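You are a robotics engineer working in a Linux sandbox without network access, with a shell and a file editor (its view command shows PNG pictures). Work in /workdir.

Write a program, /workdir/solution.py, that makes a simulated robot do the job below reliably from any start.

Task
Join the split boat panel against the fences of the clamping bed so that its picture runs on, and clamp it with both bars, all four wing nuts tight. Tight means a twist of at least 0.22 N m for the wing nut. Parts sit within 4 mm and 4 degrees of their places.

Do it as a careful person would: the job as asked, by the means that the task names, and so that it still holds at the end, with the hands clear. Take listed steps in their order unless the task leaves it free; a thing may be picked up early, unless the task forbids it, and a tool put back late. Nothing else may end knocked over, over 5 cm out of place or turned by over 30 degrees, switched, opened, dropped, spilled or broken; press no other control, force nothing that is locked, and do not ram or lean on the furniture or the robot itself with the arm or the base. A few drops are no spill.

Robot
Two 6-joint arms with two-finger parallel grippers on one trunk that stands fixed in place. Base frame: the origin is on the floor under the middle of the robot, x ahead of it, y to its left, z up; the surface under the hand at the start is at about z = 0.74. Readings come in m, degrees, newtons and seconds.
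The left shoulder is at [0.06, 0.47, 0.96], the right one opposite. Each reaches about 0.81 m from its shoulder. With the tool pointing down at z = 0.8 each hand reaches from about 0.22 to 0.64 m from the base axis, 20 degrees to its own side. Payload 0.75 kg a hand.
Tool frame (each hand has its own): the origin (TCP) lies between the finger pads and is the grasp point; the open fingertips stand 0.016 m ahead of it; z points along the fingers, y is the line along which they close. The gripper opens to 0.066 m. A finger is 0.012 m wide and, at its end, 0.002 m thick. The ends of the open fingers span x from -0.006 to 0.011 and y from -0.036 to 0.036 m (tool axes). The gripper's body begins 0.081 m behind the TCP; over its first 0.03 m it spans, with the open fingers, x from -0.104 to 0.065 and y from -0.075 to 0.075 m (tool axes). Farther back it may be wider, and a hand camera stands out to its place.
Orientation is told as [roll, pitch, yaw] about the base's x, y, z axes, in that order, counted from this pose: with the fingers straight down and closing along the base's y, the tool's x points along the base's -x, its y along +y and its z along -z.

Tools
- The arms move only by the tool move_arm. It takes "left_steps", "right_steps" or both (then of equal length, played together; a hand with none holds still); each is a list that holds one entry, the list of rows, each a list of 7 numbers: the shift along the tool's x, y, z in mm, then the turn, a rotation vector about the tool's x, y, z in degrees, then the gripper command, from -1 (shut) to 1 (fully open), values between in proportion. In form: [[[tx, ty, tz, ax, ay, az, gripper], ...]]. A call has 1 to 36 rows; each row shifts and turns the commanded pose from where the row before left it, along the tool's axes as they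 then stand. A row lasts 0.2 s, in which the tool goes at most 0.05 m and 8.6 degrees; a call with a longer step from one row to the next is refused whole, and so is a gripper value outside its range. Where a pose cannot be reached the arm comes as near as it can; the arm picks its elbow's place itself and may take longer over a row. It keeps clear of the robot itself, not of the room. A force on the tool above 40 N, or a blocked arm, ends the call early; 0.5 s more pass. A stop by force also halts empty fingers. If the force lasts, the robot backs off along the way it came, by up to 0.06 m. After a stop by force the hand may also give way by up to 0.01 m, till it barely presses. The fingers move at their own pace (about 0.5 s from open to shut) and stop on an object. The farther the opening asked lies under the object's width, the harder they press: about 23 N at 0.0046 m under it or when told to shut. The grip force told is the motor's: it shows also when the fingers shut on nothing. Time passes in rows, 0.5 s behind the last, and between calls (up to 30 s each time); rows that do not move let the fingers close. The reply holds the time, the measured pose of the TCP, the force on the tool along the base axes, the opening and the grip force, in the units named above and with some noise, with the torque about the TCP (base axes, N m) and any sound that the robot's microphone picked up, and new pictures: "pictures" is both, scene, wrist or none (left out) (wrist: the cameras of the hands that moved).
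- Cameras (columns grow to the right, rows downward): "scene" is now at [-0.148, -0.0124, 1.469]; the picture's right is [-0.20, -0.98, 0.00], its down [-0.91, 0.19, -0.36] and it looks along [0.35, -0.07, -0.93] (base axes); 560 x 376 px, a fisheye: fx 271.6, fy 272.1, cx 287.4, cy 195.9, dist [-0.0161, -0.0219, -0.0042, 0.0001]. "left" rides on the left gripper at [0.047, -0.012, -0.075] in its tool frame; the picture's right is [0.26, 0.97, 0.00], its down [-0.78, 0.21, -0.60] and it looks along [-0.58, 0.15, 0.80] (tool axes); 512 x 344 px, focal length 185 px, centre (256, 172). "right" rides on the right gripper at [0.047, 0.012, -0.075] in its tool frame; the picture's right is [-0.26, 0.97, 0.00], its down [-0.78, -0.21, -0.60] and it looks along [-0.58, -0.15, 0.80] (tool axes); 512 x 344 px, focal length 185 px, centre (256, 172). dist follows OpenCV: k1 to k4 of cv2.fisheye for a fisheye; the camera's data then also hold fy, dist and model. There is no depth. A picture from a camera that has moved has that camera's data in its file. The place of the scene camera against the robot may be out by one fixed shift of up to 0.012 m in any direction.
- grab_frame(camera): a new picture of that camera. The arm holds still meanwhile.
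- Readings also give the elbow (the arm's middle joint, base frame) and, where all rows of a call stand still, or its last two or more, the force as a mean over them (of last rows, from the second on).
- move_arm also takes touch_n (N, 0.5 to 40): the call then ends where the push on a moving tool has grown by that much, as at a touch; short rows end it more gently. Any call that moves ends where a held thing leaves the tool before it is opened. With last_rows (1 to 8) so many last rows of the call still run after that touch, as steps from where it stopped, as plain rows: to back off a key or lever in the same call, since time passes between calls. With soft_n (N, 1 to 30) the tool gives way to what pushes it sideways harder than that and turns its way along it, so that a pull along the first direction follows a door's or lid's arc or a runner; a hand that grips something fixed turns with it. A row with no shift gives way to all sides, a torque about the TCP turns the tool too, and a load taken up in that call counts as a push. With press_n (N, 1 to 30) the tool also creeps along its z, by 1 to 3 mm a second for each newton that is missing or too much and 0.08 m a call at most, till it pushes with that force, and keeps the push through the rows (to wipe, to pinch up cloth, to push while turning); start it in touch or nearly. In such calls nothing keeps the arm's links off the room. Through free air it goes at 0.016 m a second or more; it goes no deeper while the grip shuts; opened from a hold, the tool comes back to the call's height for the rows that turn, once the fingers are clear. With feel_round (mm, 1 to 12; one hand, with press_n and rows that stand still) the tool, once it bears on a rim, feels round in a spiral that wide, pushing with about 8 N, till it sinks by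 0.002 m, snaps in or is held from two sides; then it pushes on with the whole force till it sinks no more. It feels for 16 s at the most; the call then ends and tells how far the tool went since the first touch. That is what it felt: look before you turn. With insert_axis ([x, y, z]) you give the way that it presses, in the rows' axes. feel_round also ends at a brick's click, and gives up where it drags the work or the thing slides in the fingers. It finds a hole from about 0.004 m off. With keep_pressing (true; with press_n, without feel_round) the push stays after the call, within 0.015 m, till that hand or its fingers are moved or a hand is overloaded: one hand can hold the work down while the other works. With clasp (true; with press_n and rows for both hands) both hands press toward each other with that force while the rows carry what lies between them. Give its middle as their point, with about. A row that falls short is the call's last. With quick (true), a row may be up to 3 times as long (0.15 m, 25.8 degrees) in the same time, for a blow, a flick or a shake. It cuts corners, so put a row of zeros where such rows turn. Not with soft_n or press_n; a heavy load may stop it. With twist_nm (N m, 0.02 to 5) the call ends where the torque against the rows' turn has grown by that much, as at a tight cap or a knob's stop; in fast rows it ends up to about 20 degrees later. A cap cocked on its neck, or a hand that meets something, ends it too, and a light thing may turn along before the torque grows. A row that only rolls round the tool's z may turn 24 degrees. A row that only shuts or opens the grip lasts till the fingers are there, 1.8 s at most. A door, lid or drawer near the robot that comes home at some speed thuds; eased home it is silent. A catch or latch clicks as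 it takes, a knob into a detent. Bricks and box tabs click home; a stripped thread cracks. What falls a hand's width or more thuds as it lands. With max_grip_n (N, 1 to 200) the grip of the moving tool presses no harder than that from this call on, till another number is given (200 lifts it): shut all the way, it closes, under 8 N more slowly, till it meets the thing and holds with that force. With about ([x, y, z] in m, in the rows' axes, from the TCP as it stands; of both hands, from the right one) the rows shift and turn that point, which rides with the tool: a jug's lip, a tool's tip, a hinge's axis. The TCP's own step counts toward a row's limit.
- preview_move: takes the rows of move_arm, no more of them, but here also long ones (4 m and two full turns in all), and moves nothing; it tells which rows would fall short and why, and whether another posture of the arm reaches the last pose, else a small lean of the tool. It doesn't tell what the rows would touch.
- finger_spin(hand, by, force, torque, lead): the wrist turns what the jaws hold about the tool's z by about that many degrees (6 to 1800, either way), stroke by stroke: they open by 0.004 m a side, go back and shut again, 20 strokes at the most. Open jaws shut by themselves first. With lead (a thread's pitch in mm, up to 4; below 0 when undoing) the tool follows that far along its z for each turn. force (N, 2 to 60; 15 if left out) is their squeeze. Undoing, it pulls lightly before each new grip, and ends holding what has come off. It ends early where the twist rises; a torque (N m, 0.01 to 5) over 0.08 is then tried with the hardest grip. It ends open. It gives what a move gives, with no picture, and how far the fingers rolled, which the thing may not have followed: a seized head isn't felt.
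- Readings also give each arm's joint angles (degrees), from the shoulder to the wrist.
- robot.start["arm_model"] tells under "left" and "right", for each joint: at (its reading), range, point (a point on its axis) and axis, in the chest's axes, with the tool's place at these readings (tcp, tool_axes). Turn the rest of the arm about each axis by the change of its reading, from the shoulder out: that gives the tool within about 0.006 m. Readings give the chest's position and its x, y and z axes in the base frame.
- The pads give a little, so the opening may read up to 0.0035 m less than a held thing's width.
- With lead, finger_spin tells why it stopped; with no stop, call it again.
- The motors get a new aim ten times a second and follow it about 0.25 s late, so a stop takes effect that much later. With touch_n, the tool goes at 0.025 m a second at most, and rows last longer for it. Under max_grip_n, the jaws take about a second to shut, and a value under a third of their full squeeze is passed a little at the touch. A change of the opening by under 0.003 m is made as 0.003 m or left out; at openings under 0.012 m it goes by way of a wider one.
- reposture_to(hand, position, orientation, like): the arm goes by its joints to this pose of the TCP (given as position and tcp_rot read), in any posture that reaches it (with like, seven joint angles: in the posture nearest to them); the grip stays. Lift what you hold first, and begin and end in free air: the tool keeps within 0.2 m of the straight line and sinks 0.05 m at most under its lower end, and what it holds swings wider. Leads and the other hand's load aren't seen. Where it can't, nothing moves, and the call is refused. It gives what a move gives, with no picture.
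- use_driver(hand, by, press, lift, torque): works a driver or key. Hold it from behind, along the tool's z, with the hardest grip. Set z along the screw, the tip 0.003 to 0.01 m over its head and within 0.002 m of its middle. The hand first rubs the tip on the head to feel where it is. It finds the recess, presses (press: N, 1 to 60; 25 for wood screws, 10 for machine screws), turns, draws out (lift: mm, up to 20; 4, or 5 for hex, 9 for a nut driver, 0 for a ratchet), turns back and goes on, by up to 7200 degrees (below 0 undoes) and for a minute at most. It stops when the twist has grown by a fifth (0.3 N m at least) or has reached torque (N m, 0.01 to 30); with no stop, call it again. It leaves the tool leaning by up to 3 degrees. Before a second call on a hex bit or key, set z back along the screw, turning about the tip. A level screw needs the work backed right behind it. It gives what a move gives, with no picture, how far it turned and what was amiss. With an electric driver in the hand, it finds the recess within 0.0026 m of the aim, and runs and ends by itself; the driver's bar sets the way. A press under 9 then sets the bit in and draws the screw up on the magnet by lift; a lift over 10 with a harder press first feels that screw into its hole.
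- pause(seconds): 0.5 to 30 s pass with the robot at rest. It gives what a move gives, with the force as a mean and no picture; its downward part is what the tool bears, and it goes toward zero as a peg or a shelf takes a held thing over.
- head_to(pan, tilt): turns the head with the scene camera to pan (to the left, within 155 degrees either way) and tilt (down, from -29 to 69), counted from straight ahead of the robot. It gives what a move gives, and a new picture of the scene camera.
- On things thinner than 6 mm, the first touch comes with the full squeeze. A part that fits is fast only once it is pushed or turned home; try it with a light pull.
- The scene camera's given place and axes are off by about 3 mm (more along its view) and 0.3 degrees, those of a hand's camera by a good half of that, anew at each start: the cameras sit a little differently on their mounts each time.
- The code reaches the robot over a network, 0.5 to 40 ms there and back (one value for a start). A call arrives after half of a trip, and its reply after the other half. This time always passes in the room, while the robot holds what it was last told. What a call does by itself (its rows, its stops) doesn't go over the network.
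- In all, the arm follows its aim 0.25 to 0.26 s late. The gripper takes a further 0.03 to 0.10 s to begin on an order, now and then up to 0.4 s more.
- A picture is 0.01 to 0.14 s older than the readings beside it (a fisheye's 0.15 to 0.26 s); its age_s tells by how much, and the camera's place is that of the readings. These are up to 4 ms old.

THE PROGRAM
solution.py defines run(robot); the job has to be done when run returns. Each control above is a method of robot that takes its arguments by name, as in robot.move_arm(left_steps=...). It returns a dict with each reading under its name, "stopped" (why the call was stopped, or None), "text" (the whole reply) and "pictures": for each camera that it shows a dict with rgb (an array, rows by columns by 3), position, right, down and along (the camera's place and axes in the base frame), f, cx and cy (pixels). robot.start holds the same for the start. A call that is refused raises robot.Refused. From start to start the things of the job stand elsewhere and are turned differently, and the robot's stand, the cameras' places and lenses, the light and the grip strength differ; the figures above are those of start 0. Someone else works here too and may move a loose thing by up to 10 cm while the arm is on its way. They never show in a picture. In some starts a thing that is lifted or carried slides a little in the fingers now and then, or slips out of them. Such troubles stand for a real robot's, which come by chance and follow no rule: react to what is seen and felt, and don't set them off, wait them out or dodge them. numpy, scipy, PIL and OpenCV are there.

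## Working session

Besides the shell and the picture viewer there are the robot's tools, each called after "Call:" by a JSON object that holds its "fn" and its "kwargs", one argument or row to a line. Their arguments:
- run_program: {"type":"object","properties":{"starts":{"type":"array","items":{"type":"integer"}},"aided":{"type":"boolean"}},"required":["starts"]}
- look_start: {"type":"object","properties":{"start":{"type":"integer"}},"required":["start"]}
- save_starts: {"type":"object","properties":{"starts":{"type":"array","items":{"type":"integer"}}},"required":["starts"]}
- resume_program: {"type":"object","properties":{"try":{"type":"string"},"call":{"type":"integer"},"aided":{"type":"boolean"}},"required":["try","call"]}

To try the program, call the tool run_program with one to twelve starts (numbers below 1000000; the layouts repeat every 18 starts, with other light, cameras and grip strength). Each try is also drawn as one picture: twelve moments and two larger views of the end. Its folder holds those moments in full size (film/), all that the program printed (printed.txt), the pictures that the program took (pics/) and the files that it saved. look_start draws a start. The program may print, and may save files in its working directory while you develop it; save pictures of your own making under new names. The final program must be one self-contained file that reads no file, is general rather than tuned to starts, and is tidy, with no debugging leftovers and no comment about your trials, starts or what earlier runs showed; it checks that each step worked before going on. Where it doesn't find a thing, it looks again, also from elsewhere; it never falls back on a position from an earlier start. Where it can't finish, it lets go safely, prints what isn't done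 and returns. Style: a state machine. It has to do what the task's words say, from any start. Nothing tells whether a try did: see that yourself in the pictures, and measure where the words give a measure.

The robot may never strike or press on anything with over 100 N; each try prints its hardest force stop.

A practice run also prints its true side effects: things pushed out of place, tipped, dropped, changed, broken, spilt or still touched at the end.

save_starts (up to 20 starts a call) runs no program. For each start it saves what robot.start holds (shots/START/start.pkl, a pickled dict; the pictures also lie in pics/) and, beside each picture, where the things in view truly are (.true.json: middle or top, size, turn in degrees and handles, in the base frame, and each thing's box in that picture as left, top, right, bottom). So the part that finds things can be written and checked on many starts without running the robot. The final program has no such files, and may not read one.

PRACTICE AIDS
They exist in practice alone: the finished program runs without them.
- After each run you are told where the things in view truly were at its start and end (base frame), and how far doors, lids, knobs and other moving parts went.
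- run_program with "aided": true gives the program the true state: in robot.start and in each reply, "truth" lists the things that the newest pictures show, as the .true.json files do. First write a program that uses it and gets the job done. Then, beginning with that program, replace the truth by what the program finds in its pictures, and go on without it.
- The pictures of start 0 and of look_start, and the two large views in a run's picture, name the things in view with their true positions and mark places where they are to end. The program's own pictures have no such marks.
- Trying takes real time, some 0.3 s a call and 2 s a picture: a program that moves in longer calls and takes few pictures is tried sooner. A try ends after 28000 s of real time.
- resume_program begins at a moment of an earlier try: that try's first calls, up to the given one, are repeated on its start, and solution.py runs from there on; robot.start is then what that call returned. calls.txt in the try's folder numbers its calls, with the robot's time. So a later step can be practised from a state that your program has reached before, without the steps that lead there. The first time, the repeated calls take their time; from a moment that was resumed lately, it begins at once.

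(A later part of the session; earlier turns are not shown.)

```bash
cd /workdir; cat src/55_keep.py src/60_plan.py src/65_hands.py
```

```text
# ------------------------------------------------------------------------ keeping track of things

SURVEY = np.array([(-150, 170, 10), (0, 250, 10), (60, 400, 10), (-90, 400, 10)]) * MM
LEAST_WORTH = {NUT: 1.0, BAR: 0.62}


def upright_bar(pose):
    """Of a bar's two like poses, the one with its y or z axis up."""
    return pose if pose[2, 1] + pose[2, 2] > 0 else pose @ turn(0, np.pi)


def middle_of(thing):
    return carry(thing.pose, NUT_MIDDLE if thing.model is NUT else np.zeros(3))


class Lookout(Cell):
    """Finds the loose things and measures where they are."""

    def identify(self, views, things):
        """Look for things anywhere in these pictures.  A doubtful find is only noted as a place to look at."""
        def accept(thing, fit):
            least = LEAST_WORTH.get(thing.model, 0.55)
            if fit and fit.worth > least - 0.3:
                thing.pose, thing.known = upright_bar(fit.pose) if thing.model is BAR else fit.pose, fit.worth > least

        for thing in things:
            if not thing.known and thing.model is not NUT:
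                fits = fit_long(views, thing.model, self.placed(), (0, 90) if thing.model is BAR else (0,))
                accept(thing, max(fits, key=lambda fit: fit.worth, default=None))
        nuts = [thing for thing in things if thing.model is NUT and not thing.known]
        for spot in nut_spots(views, self.placed())[:12] if nuts else ():
            fit = fit_nut(views, spot, self.placed())
            if fit and all(np.linalg.norm(carry(fit.pose, NUT_MIDDLE) - middle_of(other)) > 16 * MM
                           for other in self.things if other.known and other.model is NUT):
                accept(nuts[0], fit)
            nuts = [nut for nut in nuts if not nut.known]
            if not nuts:
                break

    def survey(self, things, views=(), offset=np.zeros(3)):
        """Look over the whole work place for things."""
        views = list(views)
        for arm, side in zip(self.arms, (1, -1)):
            self.call_on(arm)
            for point in SURVEY:
                views.append(self.look_at(arm, (point + offset) * (1, side, 1), 0.24, views[-1:], wary=True))
        self.identify(views, things)

    def inspect(self, thing, distance, count=2, wary=False):
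        """Look for a thing around its last place, from several sides."""
        point = middle_of(thing)
        point[2] = from_above(self.placed(thing), point)[0] + 10 * MM
        arm, views = self.call_on(self.nearest_arm(point)), []
        for _ in range(count):
            views.append(self.look_at(arm, point, distance, views, wary))
        thing.known = False
        self.identify(views, [thing])
        thing.close = thing.known and not wary

    def search(self, thing):
        """Find a thing again: first around where it was last, then everywhere."""
        for offset in np.array([(0, 0, 0), (70, -90, 0), (-60, 70, 0)]) * MM:
            if thing.pose is not None:
                self.inspect(thing, 0.24, 3, wary=True)
            if not thing.known:
                self.survey([thing], offset=offset)
            if thing.known:
                return
        raise Trouble(f'the {thing.name} is not to be seen')

    def track(self, thing, views, millimetres=(5, 5, 1.5), degrees=(2, 1, 3)):
        """Measure a thing that should lie near its known place; the doubts are along its level axes."""
        level_axes = level(*thing.pose[:3, 3], heading(thing.pose[:3, 0]))
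        prior = belief(millimetres, degrees, inverse(level_axes) @ thing.pose)
        scales = (3, 2, 1, 1) if max(millimetres) > 3 else (2, 1, 1)
        fit = fit_pose(views, thing.model, thing.pose, prior, self.placed(thing), scales)
        thing.known = fit.share > (0.5 if thing.model is NUT else 0.34) and fit.count > 15
        if not thing.known:
            raise Trouble(f'the {thing.name} is not where it was')
        thing.pose = fit.pose

    def check(self, things, millimetres, degrees):
        """Look at things that have been put on the bed, and measure where they are."""
        point = np.mean([thing.pose[:3, 3] for thing in things], 0)
        arm = min(self.arms, key=lambda arm: np.linalg.norm(arm.pose[:3, 3] - point))
        view = self.register(arm, self.look_at(self.call_on(arm), point, 0.2))
        for thing in things:
            self.track(thing, [view], millimetres, degrees)
            thing.close = True

    def register(self, arm, view):
        """Trim an arm's calibration, till it next travels, so that the bed is where a picture shows it."""
        about_eye = inverse(view.pose)
        prior = np.linalg.inv(sum(np.linalg.inv(part) for part in (belief(1.5, 0.1), belief(1, 0.4, about_eye))))
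        fit = fit_pose([view], BENCH, ORIGIN, prior, self.placed()[1:])
        if fit.count > 25:
            if fit.share < 0.25:
                raise Trouble('the bed is not where it should be')
            arm.base, view.pose = inverse(fit.pose) @ arm.base, inverse(fit.pose) @ view.pose
            self.base = blend(self.base, shift(*(arm.base @ inverse(self.base))[:2, 3]) @ self.base, 0.3)
        return view

    def follow_bench(self, motion):
        """Note that the work board has slid; what lies beside it on the table has stayed behind."""
        back = inverse(level(*motion[:2, 3], 0, heading(motion[:3, 0])))
        self.set_base(back @ self.base)
        for thing in self.things:
            if thing.pose is not None and BOARD.gap(middle_of(thing) * (1, 1, 0)) > 0:
                thing.pose = back @ thing.pose

    def check_bench(self):
        """See where the bench stands now."""
        view = self.look_at(self.call_on(self.nearest_arm(np.zeros(3))), np.zeros(3), 0.25)
        fit = fit_pose([view], BENCH, ORIGIN, belief((20, 20, 1), (0.3, 0.3, 4)), self.placed()[1:], (7, 5, 3, 2, 1, 1))
        if fit.share < 0.35:
            raise Trouble('the bed is not where it should be')
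        self.follow_bench(fit.pose)

    def measure_grip(self, arm, helped=False):
        """See how the load sits between the fingers; the other hand's camera may help."""
        thing = arm.load
        views = [self.register(each, self.look(each)) for each in [arm] + [self.other(arm)] * helped]
        doubts = (4, 1, 4), (1.5, 8, 6 if thing.model is NUT else 1.5)
        fits, least = [], 0.45 if thing.model is NUT else 0.22
        for angle, along in ((0, 0), (15, 0), (-15, 0), (0, 12), (0, -12), (30, 0), (-30, 0)):
            grip = shift(*PAD + along * MM * X) @ turn(1, angle * DEG) @ shift(*-PAD) @ thing.grip
            fits.append(fit_pose(views, thing.model, arm.pose @ grip, belief(*doubts, shift(*-PAD) @ grip),
                                 self.placed(thing), (4, 3, 2, 1, 1)))
            if fits[-1].share > least + 0.25:
                break
        best = max(fits, key=lambda fit: fit.share)
        if best.share < least:
            raise Trouble(f'the {thing.name} is not in the fingers as it should be')
        thing.grip = inverse(arm.pose) @ best.pose


# ------------------------------------------------------------------------------------ planning

APPROACH = 50 * MM       # how far back along the fingers the hand comes in from
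HOVER = 30 * MM          # how far over its place a load is measured


@dataclass
class Hold:
    """A way to hold a thing: the tool's pose in its frame.  Only a firm hold takes it to its place."""
    pose: np.ndarray
    width: float
    cost: float
    firm: bool


@dataclass
class Transfer:
    """One pick and place.  The thing is let go at `release`; on a relay it comes to lie at `rest`."""
    arm: Arm
    hold: Hold
    release: np.ndarray
    rest: np.ndarray


@functools.cache
def holds_of(model):
    def about(place, width, most, cost=0.0, firm=True):
        return [Hold(place @ turn(1, np.pi - lean * DEG) @ turn(2, flip) @ shift(*-PAD), width, cost, firm)
                for lean in range(-most, most + 1, 10) for flip in (0, np.pi)]

    if model is NUT:
        by_boss = about(ORIGIN, 18.6 * MM, 60)
        for hold in by_boss:
            hold.pose[2, 3] += 2.8 * MM - carry(hold.pose, FINGERS[1].corners)[:, 2].min()
        by_wing_tips = about(level(0, 0, 18 * MM, np.pi / 2), 42 * MM, 140, firm=False)
        by_faces = [about(shift(z=5.5 * MM) @ turn(0, side), 11 * MM, 40, 0.5, False) for side in (-np.pi / 2, np.pi / 2)]
        return sum(by_faces, by_boss + by_wing_tips)
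    holds = []
    for roll in (0, np.pi / 2) if model is BAR else (0,):
        x, y, z = carry(turn(0, roll), model.corners).T
        ends = [x.min(), x.max()]
        left, right = ([side(y[x * end > 0]) for end in ends] for side in (np.max, np.min))
        middles = np.add(left, right) / 2
        for along in np.array([0, -15, 15, -30, 30, -45, 45]) * MM:
            place = level(along, np.interp(along, ends, middles), z.max() - 8 * MM, np.diff(middles)[0] / np.ptp(x))
            holds += about(turn(0, -roll) @ place, np.interp(along, ends, np.subtract(left, right)), 60,
                           (along / (30 * MM)) ** 2, firm=not roll)
    return holds


def relays(thing, others):
    """Free flat places for a thing to wait at: (release pose, resting pose, cost)."""
    model = thing.model
    if model is NUT:
        xs, ys, step = (-150, -80, 0), (-330, -260, -195, -60, 0, 60, 195, 260, 330), 30
        half, rim, ways = np.array([24, 24]) * MM, 10 * MM, [(tilt, 0) for tilt in (0, -12, 12, -24, 24)] + [(90, 90)]
    else:
        xs, ys, step = (-150, -110, -70, -35, 0), (-300, -240, *range(-200, 201, 25), 240, 300), 15
        half, rim, ways = model.high[:2], 9 * MM, [(0, 0)]
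        if model is BAR and abs(thing.pose[2, 2]) < 0.7:
            ways += [(36, 0), (144, 0)]
    x, y, yaw = every(xs, ys, range(0, 360, step))
    places = level(x * MM, y * MM, 0, yaw * DEG)
    chart = Chart([], ORIGIN, SEARCHED, 3 * MM)
    relief = from_above(others, chart.spots)[0]

    def heights(reach):
        grid = every(*(np.linspace(-r, r, 2 + int(r / (2 * MM))) for r in reach)).T
        cells = (places[:, None, :2, 3] + grid @ places[:, :2, :2].transpose(0, 2, 1) + SEARCHED) / chart.cell
        return relief[tuple(np.moveaxis(cells.round().astype(int), -1, 0))]

    tops = heights(half + rim).max(1)
    free = (heights(np.minimum(half * 0.6, 14 * MM)).min(1) > tops - 1.5 * MM) & (tops > -1 * MM) & (tops < 45 * MM)
    overhang = np.mean(heights(half) < tops[:, None] - 1.5 * MM, 1)
    found = []
    for place, top, loose in zip(places[free], tops[free], overhang[free]):
        cost = np.linalg.norm(place[:2, 3] - thing.pose[:2, 3]) + 10 * top + 2 * loose
        for tilts in np.array(ways) * DEG:
            poses = [place @ shift(z=top - carry(stance, model.corners)[:, 2].min()) @ stance for stance in turn(0, tilts)]
            found.append((*poses, cost + 4 * np.sin(tilts[0] - tilts[1]) ** 2))
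    return found


class Planner(Lookout):
    """Chooses arms, holds and relays that bring a thing to its place."""

    def play_room(self, arm, thing, pose, hold):
        """How much wider than a thing the fingers can open around it; 0 if the hand has no room there."""
        obstacles = self.placed(thing) + [(SURROUNDS, ORIGIN), (thing.model, pose)]
        tool = pose @ hold.pose
        way = [arm.joints(tool @ shift(z=-back)) for back in (0, APPROACH / 3, APPROACH)]
        if arm.joints(shift(z=HOVER) @ tool) is None or any(q is None for q in way):
            return 0
        for extra in np.array([20, 13, 7]) * MM:
            opening = min(hold.width + extra, FULL_OPENING)
            if all(arm.room(q, obstacles, opening) > 1.5 * MM for q in way) and \
                    clearance(carry(tool, PALM.skin), obstacles) > 6 * MM:
                return extra
        return 0

    def strains(self, thing, poses):
        """How awkward each hold is for each arm, with a thing at each of these poses."""
        tools = np.array([hold.pose for hold in holds_of(thing.model)])
        table = np.zeros((2, len(poses), len(tools)), np.float32)
        for first in range(0, len(poses), 40):
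            part = np.array(poses[first:first + 40])[:, None]
            tool = part @ tools
            bottom, hand_bottom = ((pose[..., 2, :3] @ model.corners.T).min(-1) + pose[..., 2, 3]
                                   for pose, model in ((part, thing.model), (tool, PALM)))
            possible = (hand_bottom > bottom + 4 * MM) & (tool[..., 2, 2] < -np.cos(62 * DEG))
            for arm, rows in zip(self.arms, table[:, first:first + 40]):
                sight = tool[possible][:, 2, :3] @ unit(arm.camera[:3, 3] - PAD)
                rows[:], rows[possible] = np.inf, arm.strain(tool[possible]) + 0.8 * (1 - sight)
        return table

    def plan(self, thing, goals):
        """The cost and the transfers of the easiest way to one of the goals.

        A goal is a list of poses through which the thing is led in one hold, and a cost.
        After repeated troubles with a thing, chance has a say, so that other holds are tried.
        """
        holds = holds_of(thing.model)
        releases, rests, costs = zip(*((way[0], None, cost) for way, cost in goals), *relays(thing, self.placed(thing)))
        starts = (thing.pose, *rests[len(goals):])
        put = self.strains(thing, releases)
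        worst = np.max([self.strains(thing, poses) for poses in zip(*(way for way, _ in goals))], 0)
        put[:, :len(goals)] += np.where([hold.firm for hold in holds], 0.5 * worst, np.inf)
        put += np.float32(costs)[:, None]
        get = self.strains(thing, starts) + np.float32([4 + hold.cost for hold in holds])
        get += np.clip(thing.troubles - 1, 0, 3) * np.random.default_rng(thing.troubles).random(get[:, :1].shape)

        @functools.cache
        def clear(taking, a, k, h):
            table, poses = (get, starts) if taking else (put, releases)
            extra = self.play_room(self.arms[a], thing, poses[k], holds[h])
            table[a, k, h] += np.inf if not extra else 0.7 * (taking and extra < 10 * MM)
            return extra > 0

        for a, h in np.argwhere(np.isfinite(get[:, 0])):
            clear(True, a, 0, h)
        for _ in range(600):
            ahead = np.where(np.arange(len(releases)) < len(goals), 0, np.inf).astype(np.float32)
            for _ in range(4):
                onward = put + ahead[:, None]
                totals = get + onward.min(1)[:, None]
                ahead[len(goals):] = totals.min((0, 2))[1:]
            if not np.isfinite(totals[:, 0].min()):
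                break
            steps, start = [], 0
            while len(steps) < 4:
                a, h = np.unravel_index(totals[:, start].argmin(), totals[:, start].shape)
                k = onward[a, :, h].argmin()
                if not clear(True, a, start, h) & clear(False, a, k, h):
                    break
                steps.append(Transfer(self.arms[a], holds[h], releases[k], rests[k]))
                if k < len(goals):
                    return totals[:, 0].min(), steps
                start = k - len(goals) + 1
        return np.inf, []


# ------------------------------------------------------------------------------------ handling

class Hands(Planner):
    """Takes, carries, sets down and pushes things."""

    def grasp(self, arm, thing, hold):
        self.call_on(arm)
        for _ in range(3):
            expected, extra = thing.pose, self.play_room(arm, thing, thing.pose, hold)
            if not extra:
                raise Trouble(f'there is no room to take the {thing.name} that way')
            arm.opening = min(hold.width + extra, FULL_OPENING)
            self.travel(arm, arm.joints(thing.pose @ hold.pose @ shift(z=-APPROACH)), rest=2)
            self.track(thing, [self.look(arm)])
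            if apart(expected, thing.pose)[0] < 8 * MM:
                break
        tool = thing.pose @ hold.pose
        arm.settle(tool @ shift(z=-18 * MM), 3 * MM)
        arm.settle(tool, tries=2)
        miss = (inverse(arm.pose) @ tool)[:3, 3]
        arm.grip(0)
        if abs(arm.width + 1.5 * MM - hold.width) > 4 * MM:
            thing.known = False
            arm.grip(min(hold.width + extra, FULL_OPENING))
            raise Trouble(f'the fingers did not close on the {thing.name} as they should')
        thing.grip = shift(miss[0], 0, miss[2]) @ inverse(hold.pose)

    def take(self, arm, thing, hold):
        self.grasp(arm, thing, hold)
        arm.load = thing
        arm.slide(shift(z=HOVER) @ arm.pose, 12 * MM)

    def bring(self, arm, pose):
        """Carry the load to a pose in the air, and see how it sits in the hand there."""
        self.travel(arm, arm.joints(pose @ inverse(arm.load.grip), 1 * DEG), rest=2)
        self.measure_grip(arm)

    def set_down(self, arm, release, rest, snug=None):
        """Land the load at a pose, slide it on by `snug` and let go; it should then lie at `rest`."""
        tool = release @ inverse(arm.load.grip)
        arm.settle(shift(z=12 * MM) @ tool, 2.5 * MM)
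        arm.settle(shift(z=3 * MM) @ tool, tries=2)
        arm.slide(shift(z=-4 * MM) @ tool, 3 * MM, rest=1, touching=True)
        if snug is not None:
            arm.slide(shift(*snug + (arm.pose - tool)[2, 3] * Z) @ tool, 3 * MM, rest=1, touching=True)
        miss = (arm.pose @ arm.load.grip)[:2, 3] - release[:2, 3]
        self.let_go(arm, shift(*miss) @ rest)

    def put_aside(self, arm):
        """Set the load down at a free place; whether there is one in reach."""
        thing, others = arm.load, self.placed(arm.load)
        hold, places = Hold(inverse(thing.grip), arm.width + 1.5 * MM, 0, False), relays(thing, others)
        costs = arm.strain(np.array([release for release, *_ in places]) @ hold.pose) + [cost for *_, cost in places]
        for k in np.argsort(costs)[:min(40, np.isfinite(costs).sum())]:
            release, rest, _ = places[k]
            above = arm.joints(shift(z=HOVER) @ release @ hold.pose)
            if self.play_room(arm, thing, release, hold) and self.route(arm, above):
                self.travel(arm, above)
                self.set_down(arm, release, rest)
                return True
        return False

    def put_down(self, arm):
        """Lower the load onto what is beneath it, and let go."""
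        others, points = self.placed(arm.load), carry(arm.load.pose, arm.load.model.skin)
        gap = np.min(points[:, 2] - from_above(others, points)[0])
        arm.dip(PAD, carry(arm.pose, PAD)[2] - gap - 2 * MM, 8 * MM)
        self.let_go(arm, arm.pose @ arm.load.grip)

    def let_go(self, arm, rest, extra=8 * MM):
        thing, arm.load = arm.load, None
        thing.pose, thing.close = rest, False
        arm.grip(min(arm.width + 1.5 * MM + extra, FULL_OPENING))
        self.withdraw(arm)

    def withdraw(self, arm):
        """Draw the empty fingers back the way they point."""
        if arm.width > arm.opening + 3 * MM:
            arm.grip(min(arm.width + 12 * MM, FULL_OPENING))
        try:
            way = arm.line(arm.pose @ shift(z=-35 * MM))
        except Trouble:
            way = [arm.q - np.eye(6)[1] * 4 * DEG]
        if arm.play(way, 15 * MM)['stopped']:
            raise Trouble(f'the {arm.side} hand is caught')

    def pushers(self, thing, point, way, distance):
        """Arms and poses in which the shut fingertips touch a point on a thing's side, the easiest first."""
        tips = np.concatenate([finger.skin for finger in FINGERS.values()])
        obstacles, found = self.placed(thing) + [(SURROUNDS, ORIGIN)], []
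        for azimuth, lean, roll in every(range(-90, 91, 30), (0, 15, 30, 45), range(-180, 180, 45)).T * DEG:
            tool = aim(np.zeros(3), heading(way) + azimuth, lean, roll)
            points = carry(tool, tips)
            points[:, 2] -= (lowest := points[:, 2].min())
            front = max(points[points[:, 2] < 14 * MM], key=lambda spot: spot @ way)
            tool = shift(*point - (front[0], front[1], lowest + 3 * MM)) @ tool
            for arm in self.arms:
                strain = max(arm.strain(shift(*way * along) @ tool) for along in (-8 * MM, distance + 8 * MM))
                travel = np.abs((arm.reach(tool)[0] - arm.q) * LEVERS).max()
                if np.isfinite(strain):
                    found.append((strain + 0.4 * travel + 0.2 * abs(azimuth), arm, tool))
        for _, arm, tool in sorted(found, key=lambda option: option[0]):
            start = shift(*-way * 6 * MM) @ tool
            way_in = [arm.joints(pose) for pose in (shift(z=HOVER) @ start, start, shift(*way * distance) @ tool)]
            if all(q is not None and arm.room(q, obstacles, 0) > 4 * MM for q in way_in):
                yield arm, tool

    def push(self, thing, point, way, distance, beyond):
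        """Push a point on a thing's side by a distance, to a stop, aiming a little beyond it."""
        arm, tool = next(self.pushers(thing, carry(thing.pose, point), way, distance), (None, None))
        if arm is None:
            raise Trouble(f'neither arm can push the {thing.name}')
        self.call_on(arm).opening = 0
        start, end = shift(*-way * 6 * MM) @ tool, shift(*way * distance) @ tool
        self.travel(arm, arm.joints(shift(z=HOVER) @ start), rest=1)
        arm.settle(shift(z=15 * MM) @ start, 3 * MM)
        arm.settle(start, 2 * MM, 2)
        for more in (0, 2.5 * MM):
            arm.slide(shift(*way * (beyond + more)) @ end, 5 * MM, rest=1, touching=True)
            if (arm.pose[:3, 3] - end[:3, 3]) @ way > 0:
                break
        arm.slide(shift(*-way * 6 * MM) @ end, 10 * MM)
        arm.slide(shift(*-way * 6 * MM + HOVER * Z) @ end)
        thing.pose = shift(*way * distance) @ thing.pose
        return arm
```

```bash
cd /workdir; cat src/70_clamp.py src/90_job.py
```

```text
# ------------------------------------------------------------------------------------ clamping

BAR_TOP = (BED_TOP + 2 * THICK) * MM
UNDERSIDE = -THICK / 2 * MM * Z
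TAPS = np.r_[[(0, 0)], ring(0, 0, 1.3, 6)[[0, 3, 1, 4, 2, 5]], ring(0, 0, 2.4, 10)] * MM
FIRST_TURN = np.arange(0, 61, 15) * DEG     # of a nut in the fingers that set it on
FINGERTIPS = np.array([0, 0, 15.5]) * MM
FORK_OPENING = 28 * MM
FORK_PLAY = 42 * DEG        # from the middle between a nut's wings to the touch of a wing
STROKE_END = np.pi / 2 + FORK_PLAY / 2
SNUG, TIGHT = 0.22, 0.5     # N m
FREE_STROKES, MOST_STROKES = 10, 20     # half turns of a nut from the top of its stud


def stud_under(nut):
    """The place of the stud on which a nut sits; None for a loose nut."""
    if nut.known and nut.pose[2, 2] > 0.9 and nut.pose[2, 3] > BAR_TOP - 6 * MM:
        return next((stud for stud in STUDS if np.linalg.norm(nut.pose[:2, 3] / MM - stud) < 5), None)
    return None


def fork_pose(arm, stud, lean):
    """The tool over a stud, leaning away from the shoulder, with the fingertips beside the nut."""
    wings = np.r_[np.multiply(stud, MM), BAR_TOP + 19 * MM]
    tool = aim(wings, heading(wings - arm.shoulder), lean)
    return tool @ shift(z=min(8 * MM, 14 * MM - 26 * MM * np.sin(lean)) / np.cos(lean) - FINGERTIPS[2])


class Clamper(Hands):
    """Puts the bars and the nuts on the studs, and turns the nuts."""

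    def ask_help(self, arm, point):
        """Bring the other hand's camera to look at a point; whether it has a place for that."""
        try:
            self.look_at(self.other(arm), point, 0.18)
        except Trouble:
            return False
        return True

    def hover(self, arm, goal, helped):
        """Hold the load just over a pose and measure it there."""
        arm.settle(shift(z=6 * MM) @ goal @ inverse(arm.load.grip), 2 * MM)
        self.measure_grip(arm, helped)

    def tap(self, arm, goal, point, depth):
        """Lower the load through a pose, aiming with one of its points; how far that sinks beneath."""
        spot, height = carry(arm.load.grip, point), carry(goal, point)[2]
        arm.take_aim(goal @ inverse(arm.load.grip), spot)
        return height - arm.dip(spot, height - depth)

    def guide(self, arm, poses, speed=4 * MM):
        """Lead the load, which touches something, through those of these poses that are in reach."""
        way = [arm.q]
        for pose in poses:
            q = arm.joints(pose @ inverse(arm.load.grip), 0.0)
            if q is not None and np.abs(q - way[-1]).max() < 90 * DEG:
                way.append(q)
        if arm.play(way, speed, rest=1, touching=True)['stopped']:
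            raise Trouble(f'the {arm.load.name} is stuck')

    def lay_on_studs(self, arm, entry):
        """Lower the held bar over its studs from the pose `entry`, in which it meets them."""
        bar = arm.load
        seat = level(carry(entry, UNDERSIDE)[0], 0, BAR_TOP - THICK / 2 * MM, heading(entry[:3, 0]))
        self.bring(arm, shift(z=20 * MM) @ entry)
        helped = self.ask_help(arm, seat[:3, 3] + (0, np.sign(self.other(arm).shoulder[1]) * 0.1, 0.03))
        for miss in TAPS[:7]:
            self.hover(arm, entry, helped)
            aimed = shift(*miss) @ entry
            self.tap(arm, aimed, UNDERSIDE, 7 * MM)
            for angle in (1, -2, 1):
                arm.roll(angle * DEG, 1 * DEG)
            self.guide(arm, [blend(aimed, seat, part) for part in (0.35, 0.55)])
            if carry(arm.pose @ bar.grip, UNDERSIDE)[2] < (STUD_TOP - 11) * MM:
                self.guide(arm, [blend(aimed, seat, 0.8), shift(z=-2 * MM) @ seat])
                return self.let_go(arm, seat)
            self.guide(arm, [shift(z=12 * MM) @ entry])
        raise Trouble('the bar does not go over its studs')

    def start_nut(self, arm, entry):
        """Set the held nut on a stud's top at the pose `entry` and turn it till the thread catches."""
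        nut, stud = arm.load, entry[:3, 3]
        nut.strokes, nut.seatings, nut.tight = 0, 0, False
        self.bring(arm, shift(z=20 * MM) @ entry)
        for miss in TAPS:
            self.hover(arm, entry, False)
            self.tap(arm, shift(*miss) @ entry, np.zeros(3), 6 * MM)
            seated = shift(z=-3 * MM) @ arm.pose @ nut.grip
            self.guide(arm, seated @ turn(2, -FIRST_TURN[1:]), 8 * MM)
            low = (arm.pose @ nut.grip)[2, 3]
            if arm.dip(nut.grip[:3, 3], low + 7 * MM) < low + 2.5 * MM:
                arm.dip(nut.grip[:3, 3], low)
                return self.let_go(arm, level(*stud - 2 * MM * Z, heading((arm.pose @ nut.grip)[:3, 0])))
        raise Trouble('the wing nut does not catch on its stud')

    def fork_place(self, stud):
        """The arm and the pose, as upright as may be, in which the fingers can turn a nut like a fork."""
        for lean, arm in itertools.product(np.arange(0, 31, 2) * DEG, sorted(
                self.arms, key=lambda arm: np.linalg.norm(arm.shoulder[:2] / MM - stud))):
            tool = fork_pose(arm, stud, lean)
            if arm.joints(tool, 10 * DEG) is not None and arm.joints(tool @ shift(z=-APPROACH)) is not None:
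                return arm, tool
        return None

    def overreach(self, x, lean):
        """How much nearer the board has to come for the hands to lean no more than that over the studs at x."""
        for distance in range(0, 300, 5):
            places = [self.fork_place((x - distance, y)) for _, y in STUDS[:2]]
            if all(place and lean_of(place[1]) <= lean for place in places):
                break
        return distance * MM

    def slide_board(self, bar, distance):
        """Take a bar that is on its studs by its middle, and slide the work board away from the robot with it."""
        motion = shift(*self.base[:3, 0] * distance)
        options = [(max(arm.strain(pose @ hold.pose) for pose in (bar.pose, motion @ bar.pose)), arm, hold)
                   for arm in self.arms for hold in holds_of(BAR) if hold.firm and not hold.cost]
        _, arm, hold = min(options, key=lambda option: option[0])
        self.grasp(arm, bar, hold)
        start = arm.pose
        arm.haul(motion @ start)
        self.follow_bench(arm.pose @ inverse(start))
        arm.grip(hold.width + 16 * MM)
        self.withdraw(arm)
        self.check_bench()

    def find_wings(self, arm, nut):
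        """See that a nut is on its stud, and how its wings stand."""
        view = self.register(arm, self.look(arm))
        x, y = np.multiply(stud_under(nut), MM)
        fits = [fit_pose([view], NUT, level(x, y, BAR_TOP + height * MM, yaw * DEG), belief((1, 1, 2), (2, 2, 15)),
                         self.placed(nut), (3, 2, 1, 1)) for yaw in range(0, 180, 30) for height in (1, 6)]
        best = max(fits, key=lambda fit: fit.share)
        if best.share < 0.5:
            nut.known = False
            raise Trouble('a wing nut is no longer on its stud')
        nut.pose = best.pose

    def set_fork(self, arm, place, nut):
        """Put the open fingers of a hand between a nut's wings."""
        self.call_on(arm).opening = FORK_OPENING
        self.travel(arm, arm.joints(place @ shift(z=-APPROACH) @ turn(2, -135 * DEG), 0.0), rest=2)
        self.find_wings(arm, nut)
        tool = place @ turn(2, wrap(heading(nut.pose[:3, 0] @ place[:3, :3]) + np.pi / 3, np.pi) - np.pi / 3)
        arm.slide(tool @ shift(z=-APPROACH + 10 * MM))
        arm.settle(tool @ shift(z=-32 * MM), 2 * MM)
        arm.settle(tool)
        arm.ease()

    def centre_fork(self, arm, place):
        drift = carry(arm.pose, FINGERTIPS) - carry(place, FINGERTIPS)
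        if np.linalg.norm(drift) > 3 * MM:
            arm.settle(shift(*-drift) @ arm.pose, 2 * MM)
            arm.ease()

    def regrip(self, arm, place, way):
        """After a stroke (way 1: clockwise), take the fingers back round the outside of the wings."""
        arm.opening = 56 * MM
        arm.roll(-way * (np.pi + FORK_PLAY))
        self.centre_fork(arm, place)
        arm.grip(FORK_OPENING)
        if arm.width > FORK_OPENING + 4 * MM:
            raise Trouble('the fingers have closed on the wings of a nut')

    def stroke(self, arm, place, pace):
        """Turn a nut clockwise as far as the wrist goes; whether it has come tight."""
        if not arm.roll(STROKE_END - arm.rolled, pace, twist_nm=SNUG)['stopped']:
            return False
        self.centre_fork(arm, place)
        for _ in range(int((STROKE_END - arm.rolled) / (4 * DEG)) + 8):
            arm.roll(4 * DEG, rest=1)
            if arm.twist > TIGHT:
                if carry(arm.pose, FINGERTIPS)[2] < BAR_TOP + 4 * MM:
                    raise Trouble('the fingers have sunk onto the bar')
                return True
        return False

    def turn_nut(self, nut, slack=0.0):
        """Turn a nut down stroke by stroke till it is tight, and then back by the angle `slack`."""
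        if not (found := self.fork_place(stud_under(nut))):
            raise Trouble('neither arm can turn a wing nut')
        arm, place = found
        self.set_fork(arm, place, nut)
        while not self.stroke(arm, place, (23 if nut.strokes < FREE_STROKES else 8) * DEG):
            nut.strokes += 1
            if nut.strokes % MOST_STROKES == 0:
                raise Trouble('a wing nut does not come tight')
            self.regrip(arm, place, 1)
        nut.seatings, nut.tight = nut.seatings + 1, not slack
        arm.roll(-FORK_PLAY)
        while slack > 0:
            sweep = np.clip(arm.rolled + STROKE_END - FORK_PLAY, 0, slack)
            arm.roll(-FORK_PLAY - sweep, 16 * DEG)
            slack -= sweep
            if slack > 0:
                self.regrip(arm, place, -1)
            else:
                arm.roll(FORK_PLAY)
        nut.pose = level(*nut.pose[:2, 3], BAR_TOP, heading(arm.pose[:3, 1]) + np.pi / 2)
        self.withdraw(arm)

# ------------------------------------------------------------------------------------- the job

MOST_TROUBLES = 25
BAR_SEATS = (FAR * MM, NEAR * MM)
MOST_DRAW, LEAST_BED_DISTANCE = 0.15, 0.425     # for the board to stay on the table and clear of the robot


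def piece_error(piece):
    """A piece's shift from its place and its turn from there."""
    home = PIECES[piece.name][1]
    return piece.pose[:3, 3] - home[:3, 3], to_six(inverse(home) @ piece.pose)[3:]


def is_joined(piece):
    """Whether a piece is home.  One that has often been pushed and measured may be a little farther off."""
    offset, turned = piece_error(piece)
    limit = min(1.9 + 0.3 * piece.checks, 3.3)
    return np.linalg.norm(offset) < limit * MM and np.linalg.norm(turned) < 0.8 * limit * DEG


def is_in_lane(piece):
    """Whether a piece lies on the bed where pushing will bring it home."""
    offset, turned = piece_error(piece)
    return -30 * MM < offset[0] < 14 * MM and -40 * MM < offset[1] < 3 * MM and abs(offset[2]) < 5 * MM \
        and abs(turned[0]) < 3 * DEG and abs(turned[1]) < 4 * DEG and abs(turned[2]) < 10 * DEG


def is_on_studs(bar, x):
    return bar.known and np.linalg.norm(bar.pose[:2, 3] - (x, 0)) < 4 * MM and abs(bar.pose[0, 0]) < 0.03 \
        and bar.pose[2, 3] < (STUD_TOP + 5) * MM


class Job:
    """The state machine.  Each state is a method that does one step and returns the next state."""

    def __init__(self, robot):
        self.pieces = [Thing(name, model) for name, (model, _) in PIECES.items()]
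        self.bars = [Thing('clamping bar', BAR) for _ in BAR_SEATS]
        self.nuts = [Thing('wing nut', NUT) for _ in STUDS]
        self.hands = Clamper(robot, self.pieces + self.bars + self.nuts)
        self.thing, self.goals, self.pushes, self.troubles = None, [], 0, 0
        self.bed_distance = None    # as it was found
        self.state, self.failed = self.get_ready, None

    def run(self):
        while self.state:
            try:
                self.state = self.state()
            except (Trouble, self.hands.robot.Refused) as trouble:
                print(f'Trouble: {trouble}.')
                self.troubles += 1
                self.failed, self.state = self.state, self.recover if self.troubles < MOST_TROUBLES + 4 else self.report

    def get_ready(self):
        self.hands.find_bench()
        self.hands.survey(self.hands.things, self.hands.calibrate())
        self.bed_distance = self.hands.bed_distance
        return self.choose

    def choose(self):
        """Pick the next step from what is known."""
        if self.troubles >= MOST_TROUBLES:
            return self.next_for_board() or self.finish
        return self.next_for_pieces() or self.next_for_bars() or self.next_for_nuts(NEAR) \
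            or self.next_for_nuts(FAR) or self.next_for_board() or self.finish

    def next_for_pieces(self):
        for self.thing in self.pieces:
            if not self.thing.known:
                return self.search
            if not is_joined(self.thing):
                return self.push_piece if is_in_lane(self.thing) and self.pushes < 6 else self.lay_piece
            if not self.thing.close:
                return self.check_pieces
        return None

    def next_for_bars(self):
        loose = [bar for bar in self.bars if not any(is_on_studs(bar, x) for x in BAR_SEATS)]
        for x in BAR_SEATS:
            for self.thing in self.bars:
                if is_on_studs(self.thing, x):
                    break
            else:
                self.goals = [([level(x, 0, STUD_TOP * MM, yaw * DEG) @ turn(0, tilt * DEG) @ shift(*-UNDERSIDE)],
                               (tilt / 5) ** 2) for yaw in (90, -90) for tilt in range(-24, 25, 3)]
                return self.pick(loose, self.lay_bar)
            if not self.thing.close:
                return self.check_bar
        return None

    def next_for_nuts(self, x):
        """A bar's two nuts are put on, and then turned tight by turns, each of them twice."""
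        pair = [nut for nut in self.nuts if stud_under(nut) and stud_under(nut)[0] == x]
        if len(pair) == 2 and all(nut.seatings > 1 for nut in pair):
            return None
        if self.hands.overreach(x, 11 * DEG) and self.room_to_draw() > 15 * MM:
            return self.draw_board
        for _, y in STUDS[:2]:
            if (x, y) not in map(stud_under, pair):
                self.goals = [(level(x * MM, y * MM, STUD_TOP * MM, yaw * DEG - FIRST_TURN), 0) for yaw in range(0, 360, 15)]
                loose = [nut for nut in self.nuts if not stud_under(nut)]
                return self.pick([nut for nut in loose if nut.known and nut.pose[1, 3] * y > 0] or loose, self.put_nut)
        self.thing, mate = sorted(pair, key=lambda nut: (nut.seatings, nut.tight))
        return self.tighten_nut if mate.seatings else self.run_nut_down

    def next_for_board(self):
        return self.return_board if abs(self.bed_distance - self.hands.bed_distance) > 20 * MM else None

    def room_to_draw(self):
        """How much nearer the work board may come."""
        return self.hands.bed_distance - max(self.bed_distance - MOST_DRAW, LEAST_BED_DISTANCE)

    def near_bar(self):
        return min(self.bars, key=lambda bar: bar.pose[0, 3])

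    def pick(self, things, state):
        """Of like things, go on with one that is in the board's way, else with the easiest to bring to the goals."""
        def cost(thing):
            if not thing.known:
                return 1e3
            return self.hands.plan(thing, self.goals)[0] + thing.troubles - 20 * (thing.pose[0, 3] < BOARD.low[0])

        self.thing = min(things, key=cost) if len(things) > 1 else things[0]
        return self.search if not self.thing.known else state if self.thing.close else self.inspect

    def search(self):
        self.hands.search(self.thing)
        return self.choose

    def inspect(self):
        self.hands.inspect(self.thing, 0.15 if self.thing.model is NUT else 0.22)
        return self.choose

    def fetch(self):
        """Take the thing up.  Returns the transfer if it goes to a goal; a relay is finished here."""
        _, steps = self.hands.plan(self.thing, self.goals)
        if not steps:
            raise Trouble(f'neither arm can bring the {self.thing.name} to its place')
        step = steps[0]
        self.hands.take(step.arm, self.thing, step.hold)
        if step.rest is None:
            return step
        self.hands.bring(step.arm, shift(z=HOVER) @ step.release)
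        self.hands.set_down(step.arm, step.release, step.rest)
        return None

    def lay_piece(self):
        home = PIECES[self.thing.name][1]
        self.goals = [([shift(-6 * MM, -gap * MM) @ home], gap / 30) for gap in (14, 20, 27)]
        if step := self.fetch():
            self.hands.bring(step.arm, shift(z=HOVER) @ step.release)
            self.hands.set_down(step.arm, step.release, step.release, 8 * MM * X)
            self.pushes = self.thing.checks = 0
        return self.choose

    def push_piece(self):
        piece, (offset, turned) = self.thing, piece_error(self.thing)
        outline = piece.model.solids[0].rings[0] * (1, 1, 0)
        self.pushes += 1
        if offset[0] > 2 * MM and self.pushes > 1:
            self.hands.push(piece, outline[2:].mean(0), -X, offset[0] + 3 * MM, 0)
        elif -offset[0] > max(2 * MM, 0.4 * -offset[1]) or (-offset[0] > -offset[1] and abs(turned[2]) < 1 * DEG):
            self.hands.push(piece, outline[:2].mean(0), X, -offset[0], (1 + self.pushes) * MM)
        else:
            self.hands.push(piece, outline[1:3].mean(0), Y, -offset[1], (1 + self.pushes) * MM)
        return self.check_pieces

    def check_pieces(self):
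        laid = [piece for piece in self.pieces if piece.known and is_in_lane(piece) or piece is self.thing]
        for piece in laid:
            piece.pose = level(*piece.pose[:2, 3], PIECES[piece.name][1][2, 3], heading(piece.pose[:3, 0]))
            piece.checks += 1
        self.hands.check(laid, (4, 4, 0.15), (0.2, 0.1, 3))
        return self.choose

    def lay_bar(self):
        if step := self.fetch():
            self.hands.lay_on_studs(step.arm, step.release)
            if self.near_bar() is self.thing:
                self.unsettle()
        return self.choose

    def check_bar(self):
        self.hands.check([self.thing], (2, 2, 6), (2, 3, 1))
        return self.choose

    def put_nut(self):
        if step := self.fetch():
            self.hands.start_nut(step.arm, step.release)
        return self.choose

    def run_nut_down(self):
        """A bar's first nut levers its other end up, so it is turned back till the bar lies flat again."""
        self.hands.turn_nut(self.thing, slack=290 * DEG)
        return self.choose

    def tighten_nut(self):
        self.hands.turn_nut(self.thing)
        return self.choose

    def draw_board(self):
        """Draw the work nearer, so that the hands can stand upright over the far studs."""
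        self.hands.slide_board(self.near_bar(), -min(self.hands.overreach(FAR, 5 * DEG), self.room_to_draw()))
        self.unsettle()
        return self.choose

    def return_board(self):
        self.hands.slide_board(self.near_bar(), self.bed_distance - 4 * MM - self.hands.bed_distance)
        return self.choose

    def unsettle(self):
        """The loose things have to be looked at again."""
        clamped = any(nut.tight for nut in self.nuts)
        for thing in self.nuts if clamped else self.nuts + self.pieces:
            thing.close = False

    def recover(self):
        """After a trouble: empty the hands, bring them clear, and doubt what was believed."""
        hands = self.hands
        for arm in hands.arms:
            if thing := arm.load:
                hands.placed()
                if arm.width < 4 * MM:
                    arm.load = None
                elif self.failed == self.recover or not hands.put_aside(arm):
                    hands.put_down(arm)
                thing.known = False
            if arm.room(arm.q, hands.obstacles(arm)) < 12 * MM:
                hands.withdraw(arm)
        if self.bed_distance is None:
            return self.get_ready if self.troubles < MOST_TROUBLES else self.report
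        self.thing.close, self.thing.troubles = False, self.thing.troubles + 1
        if self.failed != self.recover:
            hands.check_bench()
        return self.choose if self.thing.known or self.troubles >= MOST_TROUBLES else self.search

    def finish(self):
        for arm in self.hands.arms:
            self.hands.park(arm)
        return self.report

    def report(self):
        lacks = [f'the {piece.name} is not joined' for piece in self.pieces if not (piece.known and is_joined(piece))]
        lacks += ['a bar is not on its studs' for x in BAR_SEATS if not any(is_on_studs(bar, x) for bar in self.bars)]
        lacks += ['a wing nut is not tight' for nut in self.nuts if not (stud_under(nut) and nut.tight)]
        if self.bed_distance and self.next_for_board():
            lacks.append('the work board is not back in its place')
        print('Not done: ' + '; '.join(lacks) + '.' if lacks else 'The panel is joined and clamped.')


def run(robot):
    Job(robot).run()
```

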